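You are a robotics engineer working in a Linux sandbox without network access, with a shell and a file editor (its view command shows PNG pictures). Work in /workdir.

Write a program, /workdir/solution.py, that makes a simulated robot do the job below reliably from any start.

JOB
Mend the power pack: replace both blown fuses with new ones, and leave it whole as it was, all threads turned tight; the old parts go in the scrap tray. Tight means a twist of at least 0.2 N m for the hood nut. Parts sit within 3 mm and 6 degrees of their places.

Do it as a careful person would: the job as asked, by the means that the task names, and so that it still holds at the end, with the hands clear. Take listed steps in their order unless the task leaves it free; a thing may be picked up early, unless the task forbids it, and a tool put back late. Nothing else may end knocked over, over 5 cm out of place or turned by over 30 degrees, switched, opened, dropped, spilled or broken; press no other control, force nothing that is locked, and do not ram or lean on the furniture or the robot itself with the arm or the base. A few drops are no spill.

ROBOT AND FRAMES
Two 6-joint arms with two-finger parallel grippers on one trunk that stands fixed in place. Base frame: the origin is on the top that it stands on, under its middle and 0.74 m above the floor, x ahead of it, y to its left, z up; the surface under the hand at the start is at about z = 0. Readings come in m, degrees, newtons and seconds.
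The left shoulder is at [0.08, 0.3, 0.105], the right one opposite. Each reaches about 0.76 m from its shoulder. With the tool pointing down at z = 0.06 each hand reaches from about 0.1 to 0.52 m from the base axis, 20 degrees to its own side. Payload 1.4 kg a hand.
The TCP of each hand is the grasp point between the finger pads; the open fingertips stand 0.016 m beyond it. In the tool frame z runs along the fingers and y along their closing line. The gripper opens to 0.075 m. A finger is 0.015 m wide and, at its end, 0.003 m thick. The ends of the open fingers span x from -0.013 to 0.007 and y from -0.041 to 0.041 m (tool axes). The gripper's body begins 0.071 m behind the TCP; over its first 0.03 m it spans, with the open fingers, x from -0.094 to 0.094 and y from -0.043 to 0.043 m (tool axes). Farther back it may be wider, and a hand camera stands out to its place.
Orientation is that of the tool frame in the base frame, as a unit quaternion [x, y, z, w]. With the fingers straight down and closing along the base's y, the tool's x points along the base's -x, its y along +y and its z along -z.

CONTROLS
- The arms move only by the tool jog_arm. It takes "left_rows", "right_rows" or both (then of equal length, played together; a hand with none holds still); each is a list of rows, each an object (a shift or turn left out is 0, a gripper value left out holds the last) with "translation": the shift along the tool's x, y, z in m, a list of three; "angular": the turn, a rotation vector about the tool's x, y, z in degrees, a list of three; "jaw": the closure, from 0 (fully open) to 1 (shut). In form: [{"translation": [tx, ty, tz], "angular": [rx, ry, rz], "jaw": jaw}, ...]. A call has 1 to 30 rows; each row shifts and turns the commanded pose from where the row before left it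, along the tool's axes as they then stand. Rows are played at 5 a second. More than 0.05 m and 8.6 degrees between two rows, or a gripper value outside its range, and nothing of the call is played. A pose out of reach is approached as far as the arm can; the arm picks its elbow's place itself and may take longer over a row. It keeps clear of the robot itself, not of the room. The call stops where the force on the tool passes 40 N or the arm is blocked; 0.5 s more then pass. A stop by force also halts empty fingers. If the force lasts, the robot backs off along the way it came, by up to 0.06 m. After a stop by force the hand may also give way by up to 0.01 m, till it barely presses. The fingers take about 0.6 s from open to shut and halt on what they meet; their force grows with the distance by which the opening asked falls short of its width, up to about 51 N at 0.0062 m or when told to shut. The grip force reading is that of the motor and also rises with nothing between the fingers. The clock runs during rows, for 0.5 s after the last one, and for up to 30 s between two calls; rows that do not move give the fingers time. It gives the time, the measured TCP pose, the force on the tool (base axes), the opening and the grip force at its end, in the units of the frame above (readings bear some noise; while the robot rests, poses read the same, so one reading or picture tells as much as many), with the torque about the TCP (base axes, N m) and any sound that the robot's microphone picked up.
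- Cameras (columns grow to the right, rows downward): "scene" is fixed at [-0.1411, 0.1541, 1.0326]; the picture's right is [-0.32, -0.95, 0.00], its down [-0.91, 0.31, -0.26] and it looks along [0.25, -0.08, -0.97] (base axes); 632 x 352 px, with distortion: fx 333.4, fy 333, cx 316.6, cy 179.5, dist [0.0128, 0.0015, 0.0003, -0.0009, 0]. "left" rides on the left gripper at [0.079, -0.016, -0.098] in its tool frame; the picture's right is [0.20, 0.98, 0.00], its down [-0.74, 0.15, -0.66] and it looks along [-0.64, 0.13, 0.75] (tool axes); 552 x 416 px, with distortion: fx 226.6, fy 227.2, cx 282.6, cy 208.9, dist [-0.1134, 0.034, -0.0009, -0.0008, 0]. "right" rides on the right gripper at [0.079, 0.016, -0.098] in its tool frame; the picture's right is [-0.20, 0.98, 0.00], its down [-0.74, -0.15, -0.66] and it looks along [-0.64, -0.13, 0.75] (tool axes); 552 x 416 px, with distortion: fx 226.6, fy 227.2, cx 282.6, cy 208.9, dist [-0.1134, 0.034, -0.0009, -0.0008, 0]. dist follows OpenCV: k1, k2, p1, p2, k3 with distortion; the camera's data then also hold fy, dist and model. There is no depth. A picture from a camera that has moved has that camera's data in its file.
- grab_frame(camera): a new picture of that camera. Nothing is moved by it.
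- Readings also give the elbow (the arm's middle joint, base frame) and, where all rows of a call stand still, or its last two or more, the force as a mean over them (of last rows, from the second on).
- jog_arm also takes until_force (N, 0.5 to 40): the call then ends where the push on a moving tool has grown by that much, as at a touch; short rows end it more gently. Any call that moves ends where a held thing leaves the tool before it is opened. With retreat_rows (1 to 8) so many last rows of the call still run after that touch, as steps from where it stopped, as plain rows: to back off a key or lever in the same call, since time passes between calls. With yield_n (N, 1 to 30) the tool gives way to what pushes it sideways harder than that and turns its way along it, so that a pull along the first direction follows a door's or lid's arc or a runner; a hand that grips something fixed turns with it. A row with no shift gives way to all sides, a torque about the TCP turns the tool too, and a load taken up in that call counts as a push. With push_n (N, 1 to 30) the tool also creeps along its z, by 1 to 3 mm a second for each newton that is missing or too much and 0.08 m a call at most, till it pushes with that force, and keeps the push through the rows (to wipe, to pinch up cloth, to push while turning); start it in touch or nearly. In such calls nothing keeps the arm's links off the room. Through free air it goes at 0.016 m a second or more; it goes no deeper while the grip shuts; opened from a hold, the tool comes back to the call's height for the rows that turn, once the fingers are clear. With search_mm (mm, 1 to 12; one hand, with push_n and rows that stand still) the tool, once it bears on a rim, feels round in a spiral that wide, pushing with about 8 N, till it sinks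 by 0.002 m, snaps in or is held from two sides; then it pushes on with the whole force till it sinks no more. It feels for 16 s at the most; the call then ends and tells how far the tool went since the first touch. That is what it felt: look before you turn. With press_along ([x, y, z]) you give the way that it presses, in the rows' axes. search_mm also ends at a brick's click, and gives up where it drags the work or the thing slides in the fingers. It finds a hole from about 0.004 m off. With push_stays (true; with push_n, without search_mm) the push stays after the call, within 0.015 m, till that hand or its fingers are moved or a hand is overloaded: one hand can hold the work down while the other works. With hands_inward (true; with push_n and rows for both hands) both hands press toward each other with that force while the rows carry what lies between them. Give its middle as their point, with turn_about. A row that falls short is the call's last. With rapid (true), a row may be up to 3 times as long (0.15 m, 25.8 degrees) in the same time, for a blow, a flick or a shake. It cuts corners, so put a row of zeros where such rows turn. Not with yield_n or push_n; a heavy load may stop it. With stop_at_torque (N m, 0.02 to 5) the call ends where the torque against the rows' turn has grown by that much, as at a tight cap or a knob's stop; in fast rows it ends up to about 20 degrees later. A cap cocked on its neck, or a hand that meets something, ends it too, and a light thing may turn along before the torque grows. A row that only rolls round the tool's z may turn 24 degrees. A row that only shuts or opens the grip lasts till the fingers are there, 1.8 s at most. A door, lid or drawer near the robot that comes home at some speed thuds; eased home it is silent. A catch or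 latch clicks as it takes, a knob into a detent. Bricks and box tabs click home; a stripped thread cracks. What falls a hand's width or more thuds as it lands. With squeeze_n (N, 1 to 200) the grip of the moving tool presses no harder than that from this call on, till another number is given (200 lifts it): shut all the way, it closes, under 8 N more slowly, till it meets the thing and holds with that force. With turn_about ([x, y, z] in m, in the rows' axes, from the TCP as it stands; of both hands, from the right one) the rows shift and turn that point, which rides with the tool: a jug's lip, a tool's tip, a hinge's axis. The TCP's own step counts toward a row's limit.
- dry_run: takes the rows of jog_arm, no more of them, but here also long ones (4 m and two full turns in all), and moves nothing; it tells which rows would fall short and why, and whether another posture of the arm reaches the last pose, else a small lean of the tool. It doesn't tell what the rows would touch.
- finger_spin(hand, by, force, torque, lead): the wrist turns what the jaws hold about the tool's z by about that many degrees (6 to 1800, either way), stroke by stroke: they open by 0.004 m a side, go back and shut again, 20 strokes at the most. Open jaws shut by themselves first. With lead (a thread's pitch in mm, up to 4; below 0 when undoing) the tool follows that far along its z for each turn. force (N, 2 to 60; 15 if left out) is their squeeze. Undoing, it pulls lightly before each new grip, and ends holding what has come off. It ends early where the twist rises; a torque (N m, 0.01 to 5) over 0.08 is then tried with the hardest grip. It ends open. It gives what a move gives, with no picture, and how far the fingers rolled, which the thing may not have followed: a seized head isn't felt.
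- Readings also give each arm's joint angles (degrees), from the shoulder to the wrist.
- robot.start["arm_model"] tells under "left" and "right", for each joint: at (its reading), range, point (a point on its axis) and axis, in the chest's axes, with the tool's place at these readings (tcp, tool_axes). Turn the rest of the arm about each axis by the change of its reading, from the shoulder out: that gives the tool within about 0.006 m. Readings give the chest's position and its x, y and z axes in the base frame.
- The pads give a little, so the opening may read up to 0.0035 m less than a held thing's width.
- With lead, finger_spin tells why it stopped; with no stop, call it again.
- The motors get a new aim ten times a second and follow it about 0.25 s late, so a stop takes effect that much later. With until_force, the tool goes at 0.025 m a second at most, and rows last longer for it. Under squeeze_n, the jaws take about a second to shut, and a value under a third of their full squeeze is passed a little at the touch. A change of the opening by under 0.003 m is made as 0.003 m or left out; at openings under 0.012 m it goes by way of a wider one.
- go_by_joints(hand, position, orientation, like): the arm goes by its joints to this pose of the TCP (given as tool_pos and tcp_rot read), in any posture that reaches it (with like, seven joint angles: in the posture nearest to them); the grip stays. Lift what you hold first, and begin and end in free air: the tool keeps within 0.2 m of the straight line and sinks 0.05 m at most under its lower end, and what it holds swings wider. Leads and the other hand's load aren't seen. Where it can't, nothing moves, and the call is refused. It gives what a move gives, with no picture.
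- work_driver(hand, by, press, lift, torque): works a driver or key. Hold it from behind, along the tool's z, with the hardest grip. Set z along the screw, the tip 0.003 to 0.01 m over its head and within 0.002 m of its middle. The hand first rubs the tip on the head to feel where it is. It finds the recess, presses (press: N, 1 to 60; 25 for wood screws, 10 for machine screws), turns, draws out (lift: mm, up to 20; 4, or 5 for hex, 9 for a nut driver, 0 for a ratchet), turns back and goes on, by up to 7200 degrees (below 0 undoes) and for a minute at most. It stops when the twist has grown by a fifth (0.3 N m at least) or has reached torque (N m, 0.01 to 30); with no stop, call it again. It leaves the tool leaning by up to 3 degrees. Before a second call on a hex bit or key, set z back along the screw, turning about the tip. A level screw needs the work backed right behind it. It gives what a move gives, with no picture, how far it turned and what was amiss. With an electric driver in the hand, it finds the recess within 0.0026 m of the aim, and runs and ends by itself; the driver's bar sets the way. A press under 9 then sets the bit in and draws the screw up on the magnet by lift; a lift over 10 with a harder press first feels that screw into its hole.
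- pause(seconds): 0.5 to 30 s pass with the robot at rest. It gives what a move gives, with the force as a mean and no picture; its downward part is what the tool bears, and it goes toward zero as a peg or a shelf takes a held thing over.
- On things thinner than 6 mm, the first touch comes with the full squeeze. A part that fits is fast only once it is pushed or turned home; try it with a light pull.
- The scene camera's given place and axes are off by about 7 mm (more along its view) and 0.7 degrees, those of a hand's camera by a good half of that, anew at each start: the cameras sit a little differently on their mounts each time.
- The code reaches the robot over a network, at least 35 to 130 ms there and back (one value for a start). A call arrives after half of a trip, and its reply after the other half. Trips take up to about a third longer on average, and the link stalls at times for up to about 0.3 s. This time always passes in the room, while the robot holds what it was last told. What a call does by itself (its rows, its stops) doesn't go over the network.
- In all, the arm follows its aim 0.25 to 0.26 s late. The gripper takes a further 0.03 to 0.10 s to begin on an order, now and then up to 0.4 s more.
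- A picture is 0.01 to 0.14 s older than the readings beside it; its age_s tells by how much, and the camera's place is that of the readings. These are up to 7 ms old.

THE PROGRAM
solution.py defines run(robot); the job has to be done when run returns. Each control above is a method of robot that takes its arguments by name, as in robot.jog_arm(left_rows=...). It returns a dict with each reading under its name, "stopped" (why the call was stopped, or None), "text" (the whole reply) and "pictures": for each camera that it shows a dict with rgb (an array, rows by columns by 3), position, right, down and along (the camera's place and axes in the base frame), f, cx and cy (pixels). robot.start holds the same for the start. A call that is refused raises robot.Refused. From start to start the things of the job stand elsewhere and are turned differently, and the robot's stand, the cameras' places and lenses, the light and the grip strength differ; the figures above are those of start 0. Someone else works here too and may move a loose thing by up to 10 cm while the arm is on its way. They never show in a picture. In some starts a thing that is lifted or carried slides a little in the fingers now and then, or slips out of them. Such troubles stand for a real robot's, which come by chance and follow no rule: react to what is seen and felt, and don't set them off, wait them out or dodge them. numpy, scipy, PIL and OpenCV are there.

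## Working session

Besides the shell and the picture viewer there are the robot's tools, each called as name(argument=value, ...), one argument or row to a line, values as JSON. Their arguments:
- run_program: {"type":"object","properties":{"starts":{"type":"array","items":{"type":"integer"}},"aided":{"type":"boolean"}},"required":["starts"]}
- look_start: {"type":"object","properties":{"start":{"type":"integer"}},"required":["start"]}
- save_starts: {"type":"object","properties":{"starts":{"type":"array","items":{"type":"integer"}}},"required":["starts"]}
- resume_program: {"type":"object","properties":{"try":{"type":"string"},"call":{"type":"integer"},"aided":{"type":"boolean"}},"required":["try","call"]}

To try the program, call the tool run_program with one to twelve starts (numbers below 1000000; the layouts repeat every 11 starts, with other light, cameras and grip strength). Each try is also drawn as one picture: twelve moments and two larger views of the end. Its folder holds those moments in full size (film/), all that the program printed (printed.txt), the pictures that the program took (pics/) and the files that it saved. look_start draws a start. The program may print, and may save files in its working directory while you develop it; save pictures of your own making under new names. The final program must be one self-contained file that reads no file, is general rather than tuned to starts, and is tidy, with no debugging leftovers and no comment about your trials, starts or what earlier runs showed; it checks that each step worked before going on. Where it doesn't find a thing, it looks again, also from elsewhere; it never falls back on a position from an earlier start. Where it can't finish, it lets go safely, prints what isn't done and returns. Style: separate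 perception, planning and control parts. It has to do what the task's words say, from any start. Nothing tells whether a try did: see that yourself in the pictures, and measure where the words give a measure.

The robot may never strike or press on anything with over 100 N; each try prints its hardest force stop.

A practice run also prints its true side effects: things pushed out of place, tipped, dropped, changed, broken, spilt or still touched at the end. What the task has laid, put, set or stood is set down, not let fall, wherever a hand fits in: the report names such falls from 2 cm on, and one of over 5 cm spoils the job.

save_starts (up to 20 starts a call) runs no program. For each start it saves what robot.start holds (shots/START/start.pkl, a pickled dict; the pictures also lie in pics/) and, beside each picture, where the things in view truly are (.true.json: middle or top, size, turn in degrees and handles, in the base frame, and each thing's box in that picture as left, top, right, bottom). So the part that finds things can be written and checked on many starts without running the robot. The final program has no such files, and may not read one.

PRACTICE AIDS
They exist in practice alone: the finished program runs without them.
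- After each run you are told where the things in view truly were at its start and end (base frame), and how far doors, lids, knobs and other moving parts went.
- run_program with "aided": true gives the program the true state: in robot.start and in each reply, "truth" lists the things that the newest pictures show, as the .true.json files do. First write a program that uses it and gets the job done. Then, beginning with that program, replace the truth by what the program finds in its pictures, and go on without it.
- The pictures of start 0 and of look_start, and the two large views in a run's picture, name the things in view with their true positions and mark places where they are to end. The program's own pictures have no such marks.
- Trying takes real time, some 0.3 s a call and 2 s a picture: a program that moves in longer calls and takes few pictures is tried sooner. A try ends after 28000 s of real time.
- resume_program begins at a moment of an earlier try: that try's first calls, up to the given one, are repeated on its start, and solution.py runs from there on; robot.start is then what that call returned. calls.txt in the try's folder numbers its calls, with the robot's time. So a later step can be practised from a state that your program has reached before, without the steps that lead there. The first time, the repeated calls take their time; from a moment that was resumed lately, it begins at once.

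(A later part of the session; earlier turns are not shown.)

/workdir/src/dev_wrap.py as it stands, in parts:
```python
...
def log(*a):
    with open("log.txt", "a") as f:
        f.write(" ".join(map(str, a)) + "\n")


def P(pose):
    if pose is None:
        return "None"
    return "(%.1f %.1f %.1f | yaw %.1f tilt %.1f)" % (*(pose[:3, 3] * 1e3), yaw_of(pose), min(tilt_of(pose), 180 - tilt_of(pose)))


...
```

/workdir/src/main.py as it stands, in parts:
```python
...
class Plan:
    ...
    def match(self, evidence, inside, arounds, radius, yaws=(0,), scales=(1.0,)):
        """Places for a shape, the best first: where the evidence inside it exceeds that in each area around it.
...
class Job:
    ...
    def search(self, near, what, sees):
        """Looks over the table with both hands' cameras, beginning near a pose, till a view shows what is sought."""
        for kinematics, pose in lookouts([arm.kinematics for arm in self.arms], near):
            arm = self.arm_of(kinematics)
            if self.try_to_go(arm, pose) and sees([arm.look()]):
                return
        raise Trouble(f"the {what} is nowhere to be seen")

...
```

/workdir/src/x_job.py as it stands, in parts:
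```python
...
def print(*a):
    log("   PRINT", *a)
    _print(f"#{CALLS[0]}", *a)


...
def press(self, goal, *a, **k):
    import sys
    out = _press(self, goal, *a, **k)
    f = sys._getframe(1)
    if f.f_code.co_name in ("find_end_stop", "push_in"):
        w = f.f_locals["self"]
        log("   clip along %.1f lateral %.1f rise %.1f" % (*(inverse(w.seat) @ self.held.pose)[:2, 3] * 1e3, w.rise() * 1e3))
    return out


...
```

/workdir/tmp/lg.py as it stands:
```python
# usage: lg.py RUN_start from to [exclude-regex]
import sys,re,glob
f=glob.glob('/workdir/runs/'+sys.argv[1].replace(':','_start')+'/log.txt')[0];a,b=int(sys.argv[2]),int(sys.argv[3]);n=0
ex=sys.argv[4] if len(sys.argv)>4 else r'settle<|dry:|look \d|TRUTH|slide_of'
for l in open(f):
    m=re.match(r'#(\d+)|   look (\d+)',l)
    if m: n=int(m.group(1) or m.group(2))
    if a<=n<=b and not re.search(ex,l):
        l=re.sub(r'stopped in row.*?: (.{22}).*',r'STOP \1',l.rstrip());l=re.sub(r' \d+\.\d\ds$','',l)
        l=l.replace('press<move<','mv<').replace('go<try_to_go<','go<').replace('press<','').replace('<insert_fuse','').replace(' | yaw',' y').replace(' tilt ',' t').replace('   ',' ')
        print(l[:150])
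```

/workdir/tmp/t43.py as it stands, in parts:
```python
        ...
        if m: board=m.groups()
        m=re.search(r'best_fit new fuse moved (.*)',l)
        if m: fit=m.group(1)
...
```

run_program(
  starts=[22,23,24,25,26,27,28,29,30,31,32],
  aided=true,
)

```text
start 22: the program ran to its end; ended at 498 s after 417 calls; force stops 0; side effects: none; picture: runs/045_start22/film.png
truly, at the start (base frame, m): power pack hood middle [0.135, -0.06, 0.082], turned -90.0 degrees; new fuse middle [0.0, 0.119, 0.005], turned -70.0 degrees; new fuse middle [0.125, -0.19, 0.005], turned 124.0 degrees; hood nut middle [0.135, 0.012, 0.097], turned -90.0 degrees; hood nut middle [0.135, -0.132, 0.097], turned -90.0 degrees; scrap tray top [0.19, 0.155, 0.004], turned -90.0 degrees; scrap tray middle [0.19, 0.155, 0.011], turned -90.0 degrees; power pack leaflet middle [0.43, -0.016, 0.133], turned -107.0 degrees; nail brush middle [0.46, 0.62, 0.137], turned -10.0 degrees; power pack chassis middle [0.135, -0.06, 0.051], turned -90.0 degrees; fuse rest middle [0.065, 0.145, 0.011], turned -90.0 degrees; cross screwdriver middle [0.62, 0.64, 0.135], turned -70.0 degrees
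truly, at the end (base frame, m): power pack hood middle [0.262, -0.438, 0.036], turned -180.0 degrees; orange relay middle [0.169, -0.09, 0.067], turned -90.0 degrees; new fuse middle [0.0, 0.119, 0.005], turned -70.0 degrees; new fuse middle [0.125, -0.19, 0.005], turned 124.0 degrees; hood nut middle [0.259, 0.332, 0.007], turned 11.0 degrees; hood nut middle [0.264, -0.3, 0.007], turned -45.0 degrees; blown fuse middle [0.196, 0.178, 0.009], turned -60.0 degrees; blown fuse middle [0.19, 0.134, 0.009], turned -30.0 degrees; scrap tray top [0.19, 0.155, 0.004], turned -90.0 degrees; power pack chassis middle [0.135, -0.06, 0.051], turned -90.0 degrees; fuse rest middle [0.065, 0.145, 0.011], turned -90.0 degrees; scrap tray middle [0.19, 0.155, 0.011], turned -90.0 degrees; power pack leaflet middle [0.43, -0.016, 0.133], turned -107.0 degrees
#324 Trying to fit the first new fuse: a finger came down on the new fuse.
#417 step 8     return _play(self, aims, opening, **options)
  File "solution.py", line 1327, in play
    reply = self.robot.jog_arm(**{f"{self.side}_rows": rows}, **options)
  File "solution.py", line 2146, in call
    raise RuntimeError("too many calls in this step")
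RuntimeError: too many calls in this step

start 23: the program ran to its end; ended at 345 s after 203 calls; force stops 0; side effects: pp hood is still touched; picture: runs/045_start23/film.png
truly, at the start (base frame, m): power pack hood middle [0.135, -0.06, 0.082], turned -90.0 degrees; new fuse middle [0.013, 0.094, 0.015], turned 46.0 degrees; new fuse middle [0.114, 0.076, 0.005], turned -61.0 degrees; hood nut middle [0.135, 0.012, 0.097], turned -90.0 degrees; hood nut middle [0.135, -0.132, 0.097], turned -90.0 degrees; scrap tray top [0.19, 0.155, 0.004], turned -90.0 degrees; scrap tray middle [0.19, 0.155, 0.011], turned -90.0 degrees; nail brush middle [0.46, 0.62, 0.137], turned -10.0 degrees; power pack leaflet middle [0.4, -0.181, 0.133], turned -105.0 degrees; cross screwdriver middle [0.62, 0.64, 0.135], turned -70.0 degrees; power pack chassis middle [0.135, -0.06, 0.051], turned -90.0 degrees; fuse rest middle [0.025, 0.108, 0.011], turned -120.0 degrees
truly, at the end (base frame, m): power pack hood middle [0.134, -0.061, 0.141], turned -90.0 degrees; new fuse middle [0.013, 0.094, 0.015], turned 46.0 degrees; new fuse middle [0.114, 0.076, 0.005], turned -61.0 degrees; hood nut middle [0.258, 0.334, 0.007], turned 7.0 degrees; hood nut middle [0.192, -0.438, 0.007], turned -76.0 degrees; power pack chassis middle [0.135, -0.06, 0.051], turned -90.0 degrees; scrap tray middle [0.19, 0.155, 0.011], turned -90.0 degrees; fuse rest middle [0.025, 0.108, 0.011], turned -120.0 degrees; power pack leaflet middle [0.4, -0.181, 0.133], turned -105.0 degrees; nail brush middle [0.46, 0.62, 0.137], turned -10.0 degrees
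#197 Trying to take the hood off: there is no place for the hood.
#200 Trying to take the hood off: there is no place for the hood.
#203 Trying to take the hood off: there is no place for the hood.
#203 FAILED 5 take the hood off

start 24: the program ran to its end; ended at 624 s after 418 calls; force stops 0; side effects: none; picture: runs/045_start24/film.png
truly, at the start (base frame, m): power pack hood middle [0.135, -0.06, 0.082], turned -90.0 degrees; new fuse middle [0.126, 0.053, 0.005], turned 0.0 degrees; new fuse middle [0.265, -0.063, 0.005], turned -125.0 degrees; hood nut middle [0.135, 0.012, 0.097], turned -90.0 degrees; hood nut middle [0.135, -0.132, 0.097], turned -90.0 degrees; scrap tray top [0.19, 0.155, 0.004], turned -90.0 degrees; power pack leaflet middle [0.451, -0.097, 0.133], turned -89.0 degrees; scrap tray middle [0.19, 0.155, 0.011], turned -90.0 degrees; power pack chassis middle [0.135, -0.06, 0.051], turned -90.0 degrees; nail brush middle [0.46, 0.62, 0.137], turned -10.0 degrees; safety goggles middle [0.3, 0.66, 0.157], turned -75.0 degrees; fuse rest middle [0.065, 0.145, 0.011], turned -90.0 degrees; cross screwdriver middle [0.62, 0.64, 0.135], turned -70.0 degrees
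truly, at the end (base frame, m): power pack hood middle [0.255, -0.4, 0.036], turned 149.0 degrees; orange relay middle [0.169, -0.09, 0.067], turned -90.0 degrees; new fuse middle [0.33, 0.25, 0.005], turned -31.0 degrees; new fuse middle [0.265, -0.063, 0.005], turned -125.0 degrees; hood nut middle [0.259, -0.221, 0.007], turned -56.0 degrees; blown fuse middle [0.19, 0.177, 0.009], turned -60.0 degrees; blown fuse middle [0.191, 0.133, 0.009], turned 0.0 degrees; scrap tray top [0.19, 0.155, 0.004], turned -90.0 degrees; scrap tray middle [0.19, 0.155, 0.011], turned -90.0 degrees; power pack leaflet middle [0.451, -0.097, 0.133], turned -89.0 degrees; power pack chassis middle [0.135, -0.06, 0.051], turned -90.0 degrees; fuse rest middle [0.065, 0.145, 0.011], turned -90.0 degrees
#284 Trying to fit the first new fuse: the fuse doesn't go into its clips.
#400 Trying to fit the first new fuse: the new fuse isn't where it was seen.
#418 step 8  = View(self.robot.grab_frame(camera=self.side)["pictures"][self.side], self.pose @ self.mount, self.tint)
                ~~~~~~~~~~~~~~~~~~~~~^^^^^^^^^^^^^^^^^^
  File "solution.py", line 2146, in call
    raise RuntimeError("too many calls in this step")
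RuntimeError: too many calls in this step

start 25: the program ran to its end; ended at 442 s after 277 calls; force stops 3, the hardest at 52 N; side effects: pp fuse1 is still touched; picture: runs/045_start25/film.png
truly, at the start (base frame, m): power pack hood middle [0.135, -0.06, 0.082], turned -90.0 degrees; new fuse middle [0.245, -0.027, 0.005], turned -121.0 degrees; new fuse middle [-0.022, 0.178, 0.005], turned -136.0 degrees; hood nut middle [0.135, 0.012, 0.097], turned -90.0 degrees; hood nut middle [0.135, -0.132, 0.097], turned -90.0 degrees; scrap tray top [0.19, 0.155, 0.004], turned -90.0 degrees; power pack leaflet middle [0.449, -0.09, 0.133], turned -85.0 degrees; scrap tray middle [0.19, 0.155, 0.011], turned -90.0 degrees; power pack chassis middle [0.135, -0.06, 0.051], turned -90.0 degrees; nail brush middle [0.46, 0.62, 0.137], turned -10.0 degrees; safety goggles middle [0.3, 0.66, 0.157], turned -75.0 degrees; fuse rest middle [0.065, 0.145, 0.011], turned -90.0 degrees; cross screwdriver middle [0.62, 0.64, 0.135], turned -70.0 degrees
truly, at the end (base frame, m): power pack hood middle [0.269, -0.398, 0.036], turned 121.0 degrees; orange relay middle [0.169, -0.09, 0.067], turned -90.0 degrees; new fuse middle [0.245, -0.027, 0.005], turned -121.0 degrees; new fuse middle [0.216, 0.379, 0.085], turned 62.0 degrees; hood nut middle [0.283, 0.316, 0.007], turned 12.0 degrees; hood nut middle [0.246, -0.22, 0.007], turned -15.0 degrees; blown fuse middle [0.195, 0.177, 0.009], turned -60.0 degrees; blown fuse middle [0.19, 0.132, 0.009], turned -30.0 degrees; scrap tray top [0.19, 0.155, 0.004], turned -90.0 degrees; scrap tray middle [0.19, 0.155, 0.011], turned -90.0 degrees; safety goggles middle [0.3, 0.66, 0.157], turned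 -75.0 degrees; fuse rest middle [0.065, 0.145, 0.011], turned -90.0 degrees; power pack leaflet middle [0.449, -0.09, 0.133], turned -85.0 degrees; power pack chassis middle [0.135, -0.06, 0.051], turned -90.0 degrees
#267 Trying to fit the first new fuse: the left hand met something.
#272 Trying to fit the first new fuse: the left hand met something.
#277 Trying to fit the first new fuse: the left hand met something.
#277 FAILED 8 fit the first new fuse

start 26: the program ran to its end; ended at 520 s after 307 calls; force stops 0; side effects: none; picture: runs/045_start26/film.png
truly, at the start (base frame, m): power pack hood middle [0.135, -0.06, 0.082], turned -90.0 degrees; new fuse middle [0.218, 0.065, 0.005], turned -172.0 degrees; new fuse middle [0.039, -0.117, 0.005], turned -156.0 degrees; hood nut middle [0.135, 0.012, 0.097], turned -90.0 degrees; hood nut middle [0.135, -0.132, 0.097], turned -90.0 degrees; scrap tray top [0.19, 0.155, 0.004], turned -90.0 degrees; scrap tray middle [0.19, 0.155, 0.011], turned -90.0 degrees; nail brush middle [0.46, 0.62, 0.137], turned -10.0 degrees; power pack leaflet middle [0.411, -0.056, 0.133], turned -98.0 degrees; fuse rest middle [0.065, 0.145, 0.011], turned -90.0 degrees; safety goggles middle [0.3, 0.66, 0.157], turned -75.0 degrees; cross screwdriver middle [0.62, 0.64, 0.135], turned -70.0 degrees; power pack chassis middle [0.135, -0.06, 0.051], turned -90.0 degrees
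truly, at the end (base frame, m): power pack hood middle [0.212, -0.491, 0.036], turned -179.0 degrees; orange relay middle [0.169, -0.09, 0.067], turned -90.0 degrees; new fuse middle [0.166, 0.038, 0.005], turned -172.0 degrees; new fuse middle [0.107, -0.031, 0.062], turned -90.0 degrees; hood nut middle [0.251, -0.372, 0.007], turned -121.0 degrees; blown fuse middle [0.189, 0.182, 0.009], turned -60.0 degrees; blown fuse middle [0.193, 0.131, 0.009], turned 0.0 degrees; scrap tray top [0.19, 0.155, 0.004], turned -90.0 degrees; scrap tray middle [0.19, 0.155, 0.011], turned -90.0 degrees; power pack chassis middle [0.135, -0.06, 0.051], turned -90.0 degrees; fuse rest middle [0.065, 0.145, 0.011], turned -90.0 degrees; power pack leaflet middle [0.411, -0.056, 0.133], turned -98.0 degrees
#302 Trying to fit the second new fuse: no hand gets at the new fuse.
#305 Trying to fit the second new fuse: no hand gets at the new fuse.
#307 Trying to fit the second new fuse: no hand gets at the new fuse.
#307 FAILED 9 fit the second new fuse

start 27: the program ran to its end; ended at 575 s after 387 calls; force stops 0; side effects: pp fuse0 is still touched; picture: runs/045_start27/film.png
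truly, at the start (base frame, m): power pack hood middle [0.135, -0.06, 0.082], turned -90.0 degrees; new fuse middle [0.105, 0.092, 0.005], turned 162.0 degrees; new fuse middle [-0.012, 0.201, 0.005], turned 103.0 degrees; hood nut middle [0.135, 0.012, 0.097], turned -90.0 degrees; hood nut middle [0.135, -0.132, 0.097], turned -90.0 degrees; scrap tray top [0.19, 0.155, 0.004], turned -90.0 degrees; power pack leaflet middle [0.433, -0.06, 0.133], turned -75.0 degrees; scrap tray middle [0.19, 0.155, 0.011], turned -90.0 degrees; power pack chassis middle [0.135, -0.06, 0.051], turned -90.0 degrees; nail brush middle [0.46, 0.62, 0.137], turned -10.0 degrees; safety goggles middle [0.3, 0.66, 0.157], turned -75.0 degrees; fuse rest middle [0.065, 0.145, 0.011], turned -90.0 degrees; cross screwdriver middle [0.62, 0.64, 0.135], turned -70.0 degrees
truly, at the end (base frame, m): power pack hood middle [0.233, -0.404, 0.036], turned 87.0 degrees; orange relay middle [0.168, -0.09, 0.067], turned -90.0 degrees; new fuse middle [0.107, -0.031, 0.063], turned -90.0 degrees; new fuse middle [-0.012, 0.201, 0.005], turned 103.0 degrees; hood nut middle [0.317, 0.324, 0.007], turned -61.0 degrees; hood nut middle [0.241, -0.226, 0.007], turned -3.0 degrees; blown fuse middle [0.188, 0.181, 0.009], turned -90.0 degrees; blown fuse middle [0.193, 0.14, 0.009], turned 3.0 degrees; scrap tray top [0.191, 0.161, 0.004], turned -87.0 degrees; power pack chassis middle [0.135, -0.06, 0.051], turned -90.0 degrees; fuse rest middle [0.065, 0.145, 0.011], turned -90.0 degrees; scrap tray middle [0.191, 0.161, 0.011], turned -87.0 degrees; power pack leaflet middle [0.433, -0.06, 0.133], turned -75.0 degrees
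#111 Trying to take the first nut off: the nut slipped out of the fingers.
#306 Trying to fit the first new fuse: the fuse doesn't go into its clips.
#348 Trying to fit the first new fuse: the fuse doesn't go into its clips.
#387 Trying to fit the first new fuse: the fuse doesn't go into its clips.
#387 FAILED 8 fit the first new fuse

start 28: the program ran to its end; ended at 649 s after 617 calls; force stops 0; side effects: none; picture: runs/045_start28/film.png
truly, at the start (base frame, m): power pack hood middle [0.135, -0.06, 0.082], turned -90.0 degrees; new fuse middle [0.0, 0.2, 0.005], turned 114.0 degrees; new fuse middle [0.1, 0.066, 0.005], turned 141.0 degrees; hood nut middle [0.135, 0.012, 0.097], turned -90.0 degrees; hood nut middle [0.135, -0.132, 0.097], turned -90.0 degrees; scrap tray top [0.19, 0.155, 0.004], turned -90.0 degrees; scrap tray middle [0.19, 0.155, 0.011], turned -90.0 degrees; power pack leaflet middle [0.454, -0.019, 0.133], turned -76.0 degrees; nail brush middle [0.46, 0.62, 0.137], turned -10.0 degrees; power pack chassis middle [0.135, -0.06, 0.051], turned -90.0 degrees; fuse rest middle [0.065, 0.145, 0.011], turned -90.0 degrees; cross screwdriver middle [0.62, 0.64, 0.135], turned -70.0 degrees
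truly, at the end (base frame, m): power pack hood middle [0.287, -0.334, 0.036], turned 152.0 degrees; orange relay middle [0.169, -0.09, 0.067], turned -90.0 degrees; new fuse middle [0.0, 0.2, 0.005], turned 114.0 degrees; new fuse middle [0.107, -0.089, 0.061], turned 90.0 degrees; hood nut middle [0.276, 0.323, 0.007], turned -45.0 degrees; hood nut middle [0.054, -0.178, 0.007], turned -69.0 degrees; blown fuse middle [0.187, 0.18, 0.009], turned -60.0 degrees; blown fuse middle [0.191, 0.132, 0.009], turned 0.0 degrees; scrap tray top [0.19, 0.155, 0.004], turned -90.0 degrees; scrap tray middle [0.19, 0.155, 0.011], turned -90.0 degrees; fuse rest middle [0.065, 0.145, 0.011], turned -90.0 degrees; nail brush middle [0.46, 0.62, 0.137], turned -10.0 degrees; power pack chassis middle [0.135, -0.06, 0.051], turned -90.0 degrees; power pack leaflet middle [0.454, -0.019, 0.133], turned -76.0 degrees
#183 Trying to take the second nut off: the nut slipped out of the fingers.
#278 Trying to take the second nut off: no hand gets at the nut.
#288 Trying to take the hood off: the hood slipped out of the fingers.
#293 Trying to take the hood off: the hood sits on the pack.
#394 Trying to fit the first new fuse: the fuse has slid in the fingers.
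#513 Trying to fit the second new fuse: no hand gets at the new fuse.
#565 Trying to fit the second new fuse: no hand gets at the new fuse.
#617 Trying to fit the second new fuse: no hand gets at the new fuse.
#617 FAILED 9 fit the second new fuse

start 29: the program ran to its end; ended at 508 s after 306 calls; force stops 3, the hardest at 56 N; side effects: none; picture: runs/045_start29/film.png
truly, at the start (base frame, m): power pack hood middle [0.135, -0.06, 0.082], turned -90.0 degrees; new fuse middle [0.255, -0.035, 0.005], turned 23.0 degrees; new fuse middle [0.092, 0.106, 0.005], turned 86.0 degrees; hood nut middle [0.135, 0.012, 0.097], turned -90.0 degrees; hood nut middle [0.135, -0.132, 0.097], turned -90.0 degrees; scrap tray top [0.19, 0.155, 0.004], turned -90.0 degrees; power pack leaflet middle [0.428, -0.133, 0.133], turned -81.0 degrees; scrap tray middle [0.19, 0.155, 0.011], turned -90.0 degrees; power pack chassis middle [0.135, -0.06, 0.051], turned -90.0 degrees; nail brush middle [0.46, 0.62, 0.137], turned -10.0 degrees; safety goggles middle [0.3, 0.66, 0.157], turned -75.0 degrees; fuse rest middle [0.056, 0.157, 0.011], turned -88.0 degrees; cross screwdriver middle [0.62, 0.64, 0.135], turned -70.0 degrees
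truly, at the end (base frame, m): power pack hood middle [0.226, -0.396, 0.036], turned 90.0 degrees; orange relay middle [0.168, -0.091, 0.067], turned -90.0 degrees; new fuse middle [0.255, -0.035, 0.005], turned 23.0 degrees; new fuse middle [0.332, 0.257, 0.005], turned -179.0 degrees; hood nut middle [0.271, 0.336, 0.007], turned 12.0 degrees; hood nut middle [0.247, -0.219, 0.007], turned -16.0 degrees; blown fuse middle [0.188, 0.18, 0.009], turned -90.0 degrees; blown fuse middle [0.192, 0.133, 0.009], turned 0.0 degrees; scrap tray top [0.19, 0.155, 0.004], turned -90.0 degrees; safety goggles middle [0.3, 0.66, 0.157], turned -75.0 degrees; power pack leaflet middle [0.428, -0.133, 0.133], turned -81.0 degrees; fuse rest middle [0.056, 0.157, 0.011], turned -88.0 degrees; power pack chassis middle [0.135, -0.06, 0.051], turned -90.0 degrees; scrap tray middle [0.19, 0.155, 0.011], turned -90.0 degrees; nail brush middle [0.46, 0.62, 0.137], turned -10.0 degrees
#298 Trying to fit the first new fuse: the left hand was stopped on its way.
#302 Trying to fit the first new fuse: the left hand was stopped on its way.
#306 Trying to fit the first new fuse: the left hand was stopped on its way.
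#306 FAILED 8 fit the first new fuse

start 30: the program ran to its end; ended at 604 s after 419 calls; force stops 0; side effects: pp fuse1 is still touched; picture: runs/045_start30/film.png
truly, at the start (base frame, m): power pack hood middle [0.135, -0.06, 0.082], turned -90.0 degrees; new fuse middle [0.249, -0.067, 0.005], turned 140.0 degrees; new fuse middle [-0.037, 0.131, 0.005], turned -71.0 degrees; hood nut middle [0.135, 0.012, 0.097], turned -90.0 degrees; hood nut middle [0.135, -0.132, 0.097], turned -90.0 degrees; scrap tray top [0.19, 0.155, 0.004], turned -90.0 degrees; scrap tray middle [0.19, 0.155, 0.011], turned -90.0 degrees; power pack leaflet middle [0.427, -0.035, 0.133], turned -89.0 degrees; power pack chassis middle [0.135, -0.06, 0.051], turned -90.0 degrees; nail brush middle [0.46, 0.62, 0.137], turned -10.0 degrees; safety goggles middle [0.3, 0.66, 0.157], turned -75.0 degrees; fuse rest middle [0.065, 0.145, 0.011], turned -90.0 degrees; cross screwdriver middle [0.62, 0.64, 0.135], turned -70.0 degrees
truly, at the end (base frame, m): power pack hood middle [0.276, -0.395, 0.036], turned -179.0 degrees; orange relay middle [0.169, -0.09, 0.067], turned -90.0 degrees; new fuse middle [0.249, -0.067, 0.005], turned 140.0 degrees; new fuse middle [0.107, -0.031, 0.062], turned -90.0 degrees; hood nut middle [0.268, 0.341, 0.007], turned -46.0 degrees; hood nut middle [0.247, -0.216, 0.007], turned -53.0 degrees; power pack chassis middle [0.135, -0.06, 0.051], turned -90.0 degrees; fuse rest middle [0.065, 0.145, 0.011], turned -90.0 degrees; scrap tray middle [0.19, 0.155, 0.011], turned -90.0 degrees; power pack leaflet middle [0.427, -0.035, 0.133], turned -89.0 degrees
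#315 Trying to fit the first new fuse: the fuse doesn't go into its clips.
#366 Trying to fit the first new fuse: the fuse doesn't go into its clips.
#419 Trying to fit the first new fuse: the fuse doesn't go into its clips.
#419 FAILED 8 fit the first new fuse

start 31: the program ran to its end; ended at 637 s after 414 calls; force stops 0; side effects: none; picture: runs/045_start31/film.png
truly, at the start (base frame, m): power pack hood middle [0.135, -0.06, 0.082], turned -90.0 degrees; new fuse middle [-0.024, 0.161, 0.005], turned 96.0 degrees; new fuse middle [-0.045, 0.121, 0.005], turned -61.0 degrees; hood nut middle [0.135, 0.012, 0.097], turned -90.0 degrees; hood nut middle [0.135, -0.132, 0.097], turned -90.0 degrees; scrap tray top [0.19, 0.155, 0.004], turned -90.0 degrees; power pack leaflet middle [0.416, -0.146, 0.133], turned -85.0 degrees; scrap tray middle [0.19, 0.155, 0.011], turned -90.0 degrees; power pack chassis middle [0.135, -0.06, 0.051], turned -90.0 degrees; nail brush middle [0.46, 0.62, 0.137], turned -10.0 degrees; fuse rest middle [0.063, 0.155, 0.011], turned -86.0 degrees; safety goggles middle [0.3, 0.66, 0.157], turned -75.0 degrees; cross screwdriver middle [0.62, 0.64, 0.135], turned -70.0 degrees
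truly, at the end (base frame, m): power pack hood middle [0.217, -0.44, 0.036], turned 89.0 degrees; orange relay middle [0.169, -0.09, 0.067], turned -90.0 degrees; new fuse middle [0.351, 0.232, 0.005], turned 179.0 degrees; new fuse middle [-0.045, 0.121, 0.005], turned -61.0 degrees; hood nut middle [0.29, 0.315, 0.007], turned 6.0 degrees; hood nut middle [0.239, -0.217, 0.007], turned -16.0 degrees; blown fuse middle [0.196, 0.176, 0.009], turned -60.0 degrees; blown fuse middle [0.191, 0.133, 0.009], turned -30.0 degrees; scrap tray top [0.19, 0.155, 0.004], turned -90.0 degrees; scrap tray middle [0.19, 0.155, 0.011], turned -90.0 degrees; power pack leaflet middle [0.416, -0.146, 0.133], turned -85.0 degrees; power pack chassis middle [0.135, -0.06, 0.051], turned -90.0 degrees; fuse rest middle [0.063, 0.155, 0.011], turned -86.0 degrees
#281 Trying to fit the first new fuse: the fuse doesn't go into its clips.
#395 Trying to fit the first new fuse: the new fuse isn't where it was seen.
#414 step 8 *(\d+)", self.robot.dry_run(**{f"{self.side}_rows": rows})["text"])
                                             ~~~~~~~~~~~~~~~~~~^^^^^^^^^^^^^^^^^^^^^^^^^^^^^^^
  File "solution.py", line 2146, in call
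    raise RuntimeError("too many calls in this step")
RuntimeError: too many calls in this step

start 32: the program ran to its end; ended at 253 s after 163 calls; force stops 0; side effects: none; picture: runs/045_start32/film.png
truly, at the start (base frame, m): power pack hood middle [0.135, -0.06, 0.082], turned -90.0 degrees; new fuse middle [0.09, 0.081, 0.005], turned 167.0 degrees; new fuse middle [-0.034, 0.08, 0.005], turned -161.0 degrees; hood nut middle [0.135, 0.012, 0.097], turned -90.0 degrees; hood nut middle [0.135, -0.132, 0.097], turned -90.0 degrees; scrap tray top [0.19, 0.155, 0.004], turned -90.0 degrees; power pack leaflet middle [0.375, -0.04, 0.133], turned -93.0 degrees; scrap tray middle [0.19, 0.155, 0.011], turned -90.0 degrees; nail brush middle [0.46, 0.62, 0.137], turned -10.0 degrees; power pack chassis middle [0.135, -0.06, 0.051], turned -90.0 degrees; safety goggles middle [0.3, 0.66, 0.157], turned -75.0 degrees; cross screwdriver middle [0.62, 0.64, 0.135], turned -70.0 degrees; fuse rest middle [-0.006, 0.159, 0.011], turned -104.0 degrees
truly, at the end (base frame, m): power pack hood middle [0.135, -0.06, 0.082], turned -90.0 degrees; new fuse middle [0.09, 0.081, 0.005], turned 167.0 degrees; new fuse middle [-0.034, 0.08, 0.005], turned -161.0 degrees; hood nut middle [0.041, 0.124, 0.007], turned -151.0 degrees; hood nut middle [0.135, -0.132, 0.097], turned -90.0 degrees; scrap tray top [0.193, 0.157, 0.004], turned -88.0 degrees; fuse rest middle [-0.011, 0.16, 0.011], turned -104.0 degrees; scrap tray middle [0.193, 0.157, 0.011], turned -88.0 degrees; power pack chassis middle [0.135, -0.06, 0.051], turned -90.0 degrees; power pack leaflet middle [0.375, -0.04, 0.133], turned -93.0 degrees
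#112 Trying to take the first nut off: the nut slipped out of the fingers.
#145 Trying to take the first nut off: the nut isn't where it was seen.
#163 Trying to take the first nut off: the nut isn't where it was seen.
#163 FAILED 3 take the first nut off
```

```bash
cd /workdir; python3 tmp/lg.py 045:22 245 330 | head -70
```

```text
#245 l move 5 (184.6 140.6 66.1 y-30 t0.2) lag 1.6 -0.8 2.1 / 0.0 Fz -1.7 Tz -0.04 w20.8 g0
 sees blown fuse True tray (187.3 138.2 9.0 y 148.7 t0.0)
 time None
===== 8 fit the first new fuse call 246
#248 l go<withdraw<try_to_go 9 (253.1 352.4 158.8 y15 t0.2) lag 0.0 -0.7 1.2 / -0.0 Fz 1.0 Tz -0.04 w20.8 g0
 detour room 20 11 0.0s
 detour room 20 11 0.0s
 detour room 10 16 0.0s
 detour room 10 16 0.1s
 detour room 4 22 0.1s
 detour room 4 22 0.1s
 detour room 20 11 0.0s
 detour room 20 11 0.1s
 detour room 10 16 0.1s
 detour room 10 16 0.0s
 detour room 4 22 0.1s
 detour room 4 22 0.1s
 detour room 20 8 0.0s
 detour room 20 8 0.0s
 detour room 20 8 0.0s
 detour room 10 12 0.0s
 detour room 10 12 0.1s
 detour room 10 12 0.1s
 detour room 4 18 0.1s
 detour room 4 18 0.0s
 detour room 4 18 0.0s
#309 l go<approach 32 (117.5 -180.7 66.7 y-56 t9.9) lag 0.2 1.3 -2.2 / 0.1 Fz 0.4 Tz 0.05 w23.7 g0
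 approach -> ('left', Grasp(width=0.01, gap=0.007, yaw=0, lean=10, roll=0))
 sees new fuse True table (124.9 -189.9 5.0 y -56.1 t0.0)
#311 l move 4 (119.9 -182.3 35.1 y-56 t9.5) lag 1.1 -1.8 4.9 / 0.1 Fz 1.7 Tz 0.0 w23.7 g0
 sees new fuse True table (123.8 -190.4 5.0 y -56.2 t0.0)
#318 l move 2 (120.6 -184.7 25.2 y-56 t10.0) lag 0.8 -2.0 -0.0 / -0.2 Fz 1.1 Tz 0.07 w23.7 g0
 sees new fuse True table (123.4 -189.8 5.0 y -56.1 t0.0)
#322 l touch 5 (121.0 -187.1 24.9 y-56 t10.1) lag 0.9 -0.8 -16.6 / 0.2 Fz 0.5 Tz 0.0 w23.7 g0 STOP the force on the tool 
#323 l touch 5 (121.8 -187.1 25.4 y-56 t10.0) lag 0.1 -0.8 -17.1 / 0.1 Fz 0.7 Tz -0.01 w23.7 g0 STOP the force on the tool 
#324 l touch 5 (121.1 -186.7 25.1 y-56 t10.0) lag 0.8 -1.2 -16.8 / 0.2 Fz 1.0 Tz 0.05 w23.7 g0 STOP the force on the tool 
 touch -> 9.8
 PRINT Trying to fit the first new fuse: a finger came down on the new fuse.
#325 l move 8 (121.1 -188.5 88.0 y-56 t13.7) lag 0.0 1.7 0.1 / -0.0 Fz 0.4 Tz -0.04 w23.7 g0
#326 r stop_pressing<get_clear<attempt 1 (253.9 -350.5 159.8 y-14 t1.0) lag -0.7 -1.0 0.2 / -0.7 Fz 1.9 Tz 0.04 w74.6 g0
#329 l go<withdraw<try_to_go 31 (252.5 349.1 162.5 y15 t0.1) lag 0.7 2.7 -2.5 / -0.1 Fz 1.7 Tz 0.03 w23.7 g0
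 detour room 20 11 0.0s
 detour room 20 11 0.1s
 detour room 10 16 0.0s
 detour room 10 16 0.0s
 detour room 4 22 0.0s
 detour room 4 22 0.1s
 detour room 20 11 0.0s
 detour room 20 11 0.0s
 detour room 10 16 0.0s
 detour room 10 16 0.0s
 detour room 4 22 0.0s
 detour room 4 22 0.1s
 detour room 20 8 0.0s
 detour room 20 8 0.0s
 detour room 20 8 0.0s
 detour room 10 12 0.0s
 detour room 10 12 0.0s
 detour room 10 12 0.0s
 detour room 4 17 0.0s
 detour room 4 17 0.1s
 detour room 4 17 0.0s
 detour room 20 9 0.0s
 detour room 20 9 0.0s
 detour room 20 9 0.1s
 detour room 10 14 0.1s
 detour room 10 14 0.1s
 detour room 10 14 0.0s
 detour room 4 19 0.1s
 detour room 4 19 0.0s
```

```bash
cd /workdir && cat > tmp/t55.py <<'EOF'
import re,glob,sys,numpy as np
R=[]
for f in sorted(g for p in sys.argv[1:] for g in glob.glob('/workdir/runs/%s_*/log.txt'%p)):
    last=None
    for l in open(f):
        m=re.match(r'#(\d+) (\w) press<touch<(\w+) \d+ \((\S+) (\S+) (\S+) y(\S+) t(\S+)\)',l)
        if m: last=m
        m=re.match(r'   touch -> (\S+)',l)
        if m and last:
            s=1 if last[2]=='l' else -1;x,y=float(last[4])-60,s*float(last[5])-300
            R.append((f.split('/')[3],last[2],last[3],np.hypot(x,y),-np.degrees(np.arctan2(y,x)),float(last[6]),float(m[1])))
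import itertools
for k,g in itertools.groupby(sorted(R,key=lambda r:(r[0],r[1],r[3])),key=lambda r:r[:2]):
    print(k[0][:3],k[0][9:],k[1],' '.join('%d/%d%s:%.0f'%(r[3]/10,r[4],'' if r[2]=='set_down' else 'p',r[6]) for r in g))
EOF
python3 tmp/t55.py 040 045
```

```text
040 0 l 17/42:0 20/52:-1 22/-5:-3
040 0 r 12/60p:5 15/22p:-0 15/23:2 19/112:8 19/114p:7 19/0:-3 22/-39:2
040 1 l 17/41:1 20/-11:-1 20/52:-0
040 1 r 17/26:1 19/113:4 19/113p:4 19/116p:4 19/116:6 22/-45:1 37/81p:3
040 10 l 17/40:0 21/51:-1 21/-5p:-1 21/82p:1 21/85p:1 22/85:0 22/83p:0 22/84:1 22/-5:-2 23/112p:9
040 10 r 19/-10p:-1 20/-11:0 23/-42:1
040 2 l 16/43:1 20/53:-0 21/-5:-1
040 2 r 21/21:0 23/-24:-0
040 3 l 16/42:0 20/-11:-2
040 3 r 19/24:-0 21/-26:-2
040 4 l 17/43:-1 20/-5:-1 21/51:-1
040 4 r 20/-16:-2 24/-46:7
040 5 l 12/126p:3 14/-16p:0 14/-16:0 14/-14p:-0 14/-14:-0 16/40:0 20/51:-0 21/76p:2 23/-4p:-2 24/-5:-2
040 5 r 21/21p:0 21/21:0 23/-23:-0
040 7 l 16/43:1 20/53:-0 21/-5p:-1 22/-5:-3
040 7 r 19/23p:-1 19/23:-2 19/-36:-1 32/55p:1 40/87p:1
040 8 l 16/42:-0 20/53:-2 22/-5:-2
040 8 r 19/24:2 19/115p:4 19/115:6 19/115:4 19/115p:4 21/-27:2 29/51p:0
040 9 l 16/42:0 16/122p:6 20/53:-1 21/120p:5 22/116p:4 22/116:6 24/-4:-2
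040 9 r 19/23:-1 19/-36:0
```

```bash
cd /workdir && for s in 24 26 27 28 30 31; do echo "== $s"; grep -E "clip along|snap|PRINT|best_fit|slide_of" runs/045_start$s/log.txt | sed -n '/clip along/,$p' | sed -e 's/   clip along/A/; s/lateral/L/; s/rise/R/; s/#.*snap.*/SNAP/; s/   PRINT.*fuse: /!! /; s/   best_fit new fuse moved/bf/; /slide_of/d; /best_fit/d' | tr '\n' ';' | cut -c1-1500; echo; done
```

```text
== 24
A -1.9 L -0.7 R 9.6;A -1.2 L -0.5 R 10.0;A 3.1 L -0.4 R 9.2;A 4.0 L 0.8 R 9.1;A 1.5 L 0.5 R 3.8;A 2.4 L 0.9 R 5.6;A 1.8 L -0.4 R 2.9;A 2.7 L 0.7 R 5.8;!! the fuse doesn't go into its clips.;!! the new fuse isn't where it was seen.;   PRINT step 8  = View(self.robot.grab_frame(camera=self.side)["pictures"][self.side], self.pose @ self.mount, self.tint);

== 26
A -2.1 L -0.4 R 8.4;A -1.7 L -0.0 R 8.7;A 0.4 L -0.6 R 8.6;A 3.9 L 0.5 R 7.8;A 2.0 L 0.2 R 2.7;A 2.6 L 0.7 R 4.4;SNAP;A 1.4 L 1.3 R 1.4;A 2.8 L 1.2 R 3.9;!! no hand gets at the new fuse.;!! no hand gets at the new fuse.;!! no hand gets at the new fuse.;   PRINT FAILED 9 fit the second new fuse;

== 27
A -2.0 L -0.1 R 9.8;A -1.2 L -0.7 R 10.4;A 2.1 L -0.4 R 10.1;A 4.2 L 0.4 R 9.4;A 2.1 L 0.4 R 4.0;A 2.5 L 0.2 R 5.7;SNAP;A 2.1 L 0.6 R 2.8;A 3.0 L 0.1 R 5.4;!! the fuse doesn't go into its clips.;bf [-0.7  0.   0. ] 0.32;bf [-0.6  0.  -0. ] 0.62;bf [0.4 0.  0. ] 0.49;A -1.8 L -0.2 R 10.1;A -1.0 L 0.3 R 11.8;A 3.5 L -0.2 R 9.2;A 4.3 L 1.2 R 9.7;A 1.9 L 1.4 R 4.6;A 2.4 L 1.5 R 6.5;A 2.1 L 1.5 R 3.7;A 2.5 L 1.1 R 6.1;!! the fuse doesn't go into its clips.;bf [-0.3  0.   0. ] 0.32;bf [-0.1  0.   0. ] 0.62;bf [0.1 0.  0. ] 0.50;A -1.5 L -0.0 R 9.5;A -0.1 L -0.8 R 10.9;A 3.1 L -0.8 R 9.1;A 4.0 L 0.1 R 9.8;A 2.0 L -0.4 R 4.3;A 2.7 L 0.1 R 6.0;A 1.7 L 0.1 R 3.3;A 2.3 L 0.3 R 5.6;!! the fuse doesn't go into its clips.;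   PRINT FAILED 8 fit the first new fuse;

== 28
A -2.2 L -0.6 R 6.3;A -2.1 L -0.4 R 6.5;A 1.5 L 0.4 R 7.5;A 1.4 L 0.1 R 4.3;SNAP;A 0.9 L -0.3 R -1.6;A 1.1 L -0.7 R -0.2;!! no hand gets at the new fuse.;!! no hand gets at the new fuse.;!! no hand gets at the new fuse.;   PRINT FAILED 9 fit the second new fuse;

== 30
A -1.5 L 0.2 R 10.1;A -0.7 L 0.7 R 11.4;A 3.8 L -0.2 R 10.1;A 4.1 L 0.9 R 10.3;A 1.7 L 1.4 R 4.9;A 2.6 L 1.2 R 6.6;A 2.2 L 1.0 R 3.9;A 2.6 L 0.8 R 6.3;!! the fuse doesn't go into its clips.;bf [-0.5  0.   0. ] 0.68;bf [0.2 0.  0. ] 0.54;bf [ 0.4 -0.   0. ] 0.45;A -1.9 L -0.1 R 10.5;A 0.0 L 0.5 R 12.1;A 3.6 L 0.1 R 10.8;A 4.5 L 1.2 R 10.7;A 2.3 L 1.2 R 5.3;A 2.8 L 1.9 R 7.3;SNAP;A 2.3 L 1.6 R 3.9;A 2.9 L 1.9 R 6.6;!! the fuse doesn't go into its clips.;bf [-0.6 -0.  -0. ] 0.61;bf [ 0.4 -0.   0. ] 0.50;bf [0.4 0.  0. ] 0.40;A -2.5 L -0.7 R 10.3;A -0.0 L -0.1 R 10.6;A 3.7 L -0.1 R 10.5;A 3.8 L 1.1 R 10.3;A 1.9 L 1.3 R 5.2;A 2.4 L 1.9 R 7.0;SNAP;A 1.7 L 1.6 R 3.7;A 2.6 L 1.4 R 6.4;!! the fuse doesn't go into its clips.;   PRINT FAILED 8 fit the first new fuse;

== 31
A -1.9 L 0.7 R 11.3;A -0.9 L 0.9 R 11.7;A 4.2 L 0.3 R 10.7;A 4.8 L 1.8 R 11.0;A 2.9 L 1.8 R 5.4;A 2.8 L 2.0 R 6.9;A 2.9 L 1.5 R 4.7;A 3.2 L 2.1 R 6.9;!! the fuse doesn't go into its clips.;!! the new fuse isn't where it was seen.;   PRINT step 8 *(\d+)", self.robot.dry_run(**{f"{self.side}_rows": rows})["text"]);
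```

```bash
cd /workdir/tmp && cat t44.py; python3 t44.py 045 2>&1 | tail -30; cat t43.py
```

```text
from ld import *
import re
for run in sorted(glob.glob('/workdir/runs/%s*'%sys.argv[1])):
    log=open(run+'/log.txt').read()
    for f in sorted(glob.glob(run+'/*look_at_pack.pkl')):
        n=os.path.basename(f)[:-4];v=load(f)
        if v.d['held']!='new fuse': continue
        m=re.search('look '+n+r'\n(.*)',log);nxt=re.search(r'look \d|push_in ->\s*(\w+)',log[m.end():])
        if not nxt or not nxt.group(1): continue
        T={t['name']:t for t in v.truth if 'centre' in t}
        ch=[t for t in v.truth if 'chassis' in t['name'] and 'centre' in t][0];C=level((*ch['centre'][:2],0),ch['yaw']);C=aligned(C,TP)
        tf=max((t for t in v.truth if t['name']=='new fuse' and 'centre' in t),key=lambda t:t['centre'][2])
        p=find_board(v,level(list(map(lambda s:float(s)/1e3,re.findall(r'\(([-\d.]+) ([-\d.]+)',m.group(1))[0]))+[0],-90))
        est=apply(inverse(p),(v.tool@v.d['hold'])[:3,3]);tr=apply(inverse(C),tf['centre'])
        seat=min(HOLDERS,key=lambda h:abs(h[0]-tr[0]));sg=1 if v.d['side']=='right' else -1
        k=np.array([sg,1,1])*1e3
        print(run[-7:],n[:5],'true',((tr-seat)*k).round(1),'est',((est-seat)*k).round(1),'err',((tr-est)*k).round(1),'hold',(v.d['hold'][:3,3]*1e3).round(1),'tilt',tf['tilt'],'yaw',round(wrapped(tf['yaw']-ch['yaw'],180),1),nxt.group(1))
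start26 280_l true [-1.  -0.  14.5] est [ 1.2 -0.4 17.5] err [-2.2  0.4 -3. ] hold [-0.5  0.  11.1] tilt 10 yaw 0.0 None
start28 435_r true [-2.  -0.  13.5] est [-1.9  0.9 13.6] err [-0.1 -0.9 -0.1] hold [-0.1  0.  10.3] tilt 9 yaw 0.0 None
import re,glob,sys
for f in sorted(glob.glob('/workdir/runs/%s*/log.txt'%sys.argv[1])):
    L=open(f).read().split('\n');cur=[];board=None;fit=''
    for l in L:
        m=re.search(r'find_board -> \(([-\d.]+) ([-\d.]+) ([-\d.]+)',l)
        if m: board=m.groups()
        m=re.search(r'best_fit new fuse moved (.*)',l)
        if m: fit=m.group(1)
        m=re.match(r'#(\d+) (\w) press<push_in\S* \d+ \(([-\d.]+) ([-\d.]+) ([-\d.]+) y\S+ t([\d.]+)\) lag (\S+) (\S+) (\S+).*Fz (\S+).*g\d+(.*)',l)
        if m: cur.append(m.groups())
        if 'push_in ->' in l:
            print(f.split('/')[3][4:],cur[0][:2],board,fit,l.split('->')[1][:6])
            print('     ',' | '.join('%s %s %s%s'%(c[2],c[3],c[4],' S' if 'snap' in c[10] else '') for c in cur));cur=[]
```

```bash
cd /workdir/tmp && python3 - <<'EOF'
s=open('t44.py').read()
s=s.replace("""nxt=re.search(r'look \\d|push_in ->\\s*(\\w+)',log[m.end():])""","""nxt=re.search(r'look \\d|clip along (.*)',log[m.end():])""")
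s=s.replace("nxt.group(1))\n","nxt.group(1),P(p))\n").replace("nxt.group(1))","nxt.group(1),P(p))") if 'P(p)' not in s else s
open('t44.py','w').write(s)
EOF
python3 t44.py 045 2>&1 | sed 's/lateral/L/;s/rise/R/' | tail -30; python3 lg.py 045:30 296 316 'dry:|TRUTH'
```

```text
Traceback (most recent call last):
ValueError: not enough values to unpack (expected 2, got 0)

During handling of the above exception, another exception occurred:

Traceback (most recent call last):
  File "/workdir/tmp/t44.py", line 14, in <module>
    est=apply(inverse(p),(v.tool@v.d['hold'])[:3,3]);tr=apply(inverse(C),tf['centre'])
              ~~~~~~~^^^
numpy.linalg.LinAlgError: 0-dimensional array given. Array must be at least two-dimensional
#296 l settle<reach 1 (103.8 -27.9 84.9 y-92 t9.2) lag 0.3 1.1 0.4 / 0.4 Fz 0.8 Tz -0.02 w8.6 g56
#297 l settle<reach 1 (103.9 -28.3 84.8 y-91 t9.5) lag 0.5 1.5 1.7 / 0.1 Fz 0.0 Tz -0.01 w8.6 g56
#298 l settle<reach 1 (104.4 -27.1 84.6 y-91 t9.4) lag 0.3 0.7 2.9 / -0.0 Fz -0.9 Tz 0.0 w8.6 g55
#299 l settle<reach 1 (104.1 -27.2 85.5 y-91 t9.4) lag 0.5 0.1 2.0 / -0.1 Fz -1.0 Tz 0.01 w8.6 g56
#300 l settle<reach 1 (104.5 -27.7 86.6 y-92 t9.5) lag 0.2 -0.1 1.1 / 0.2 Fz -0.4 Tz 0.02 w8.6 g56
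 look 301_l_look_at_pack
 find_board -> (131.1 -51.4 -7.0 y -91.8 t7.5)
 best_fit new fuse moved [ 0.2  0.  -0. ] 0.40
 slide_of_held -> 0.2
#302 l move 2 (105.0 -32.0 84.5 y-92 t2.4) lag 0.1 -0.2 -1.9 / 0.1 Fz -1.2 Tz -0.02 w8.6 g56
#303 l settle<reach 1 (104.9 -32.9 83.5 y-92 t1.5) lag 0.4 0.6 -1.9 / 0.2 Fz -0.9 Tz 0.02 w8.6 g57
#304 l settle<reach 1 (105.9 -33.3 83.2 y-92 t1.7) lag -0.4 1.6 -1.9 / 0.2 Fz 0.9 Tz 0.01 w8.6 g56
#305 l settle<reach 1 (105.2 -31.7 81.2 y-92 t1.5) lag -0.3 0.8 0.1 / 0.3 Fz 0.1 Tz 0.01 w8.6 g56
#306 l settle<reach 1 (104.7 -31.9 81.6 y-92 t1.7) lag 0.1 0.6 0.9 / 0.3 Fz 0.2 Tz -0.03 w8.6 g56
#307 l find_end_stop 4 (104.9 -31.9 79.0 y-92 t2.0) lag 0.1 1.1 -7.3 / 0.0 Fz 5.8 Tz 0.01 w8.6 g56
 clip along -1.5 lateral 0.2 rise 10.1
#308 l find_end_stop 2 (104.5 -31.2 80.3 y-92 t2.0) lag 0.7 -0.4 -1.6 / 0.1 Fz -0.6 Tz -0.05 w8.6 g56
 clip along -0.7 lateral 0.7 rise 11.4
#309 l find_end_stop 4 (105.4 -26.6 79.0 y-92 t2.1) lag -0.0 5.1 0.0 / 0.1 Fz 0.5 Tz -0.02 w8.6 g56
 clip along 3.8 lateral -0.2 rise 10.1
#310 l push_in 4 (104.4 -27.8 79.2 y-92 t6.4) lag 0.9 4.2 -4.4 / 0.3 Fz -0.3 Tz 0.01 w8.6 g56
 clip along 4.1 lateral 0.9 rise 10.3
#311 l push_in 7 (103.8 -29.2 73.8 y-92 t5.0) lag 1.0 4.8 -26.5 / 0.1 Fz 14.9 Tz 0.03 w8.6 g57
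 clip along 1.7 lateral 1.4 rise 4.9
#312 l push_in 3 (104.0 -28.9 75.5 y-92 t6.9) lag 1.0 -1.8 -8.7 / 0.0 Fz 2.3 Tz 0.02 w8.6 g56
 clip along 2.6 lateral 1.2 rise 6.6
#313 l push_in 8 (104.0 -28.4 72.8 y-92 t3.9) lag 0.6 5.2 -35.6 / -0.1 Fz 18.1 Tz 0.01 w8.6 g56
 clip along 2.2 lateral 1.0 rise 3.9
#314 l push_in 4 (104.4 -29.0 75.2 y-92 t7.5) lag 0.6 -1.7 -8.4 / -0.0 Fz 2.0 Tz 0.06 w8.6 g56
 clip along 2.6 lateral 0.8 rise 6.3
#315 l move 4 (105.3 -28.6 75.5 y-91 t1.3) lag -0.1 -3.5 7.4 / -0.2 Fz -3.3 Tz 0.06 w8.6 g56
 PRINT Trying to fit the first new fuse: the fuse doesn't go into its clips.
#316 l stop_pressing<get_clear<attempt 1 (105.0 -28.5 75.6 y-91 t0.9) lag 0.3 -0.1 -0.1 / 0.1 Fz -2.1 Tz 0.04 w8.6 g57
```

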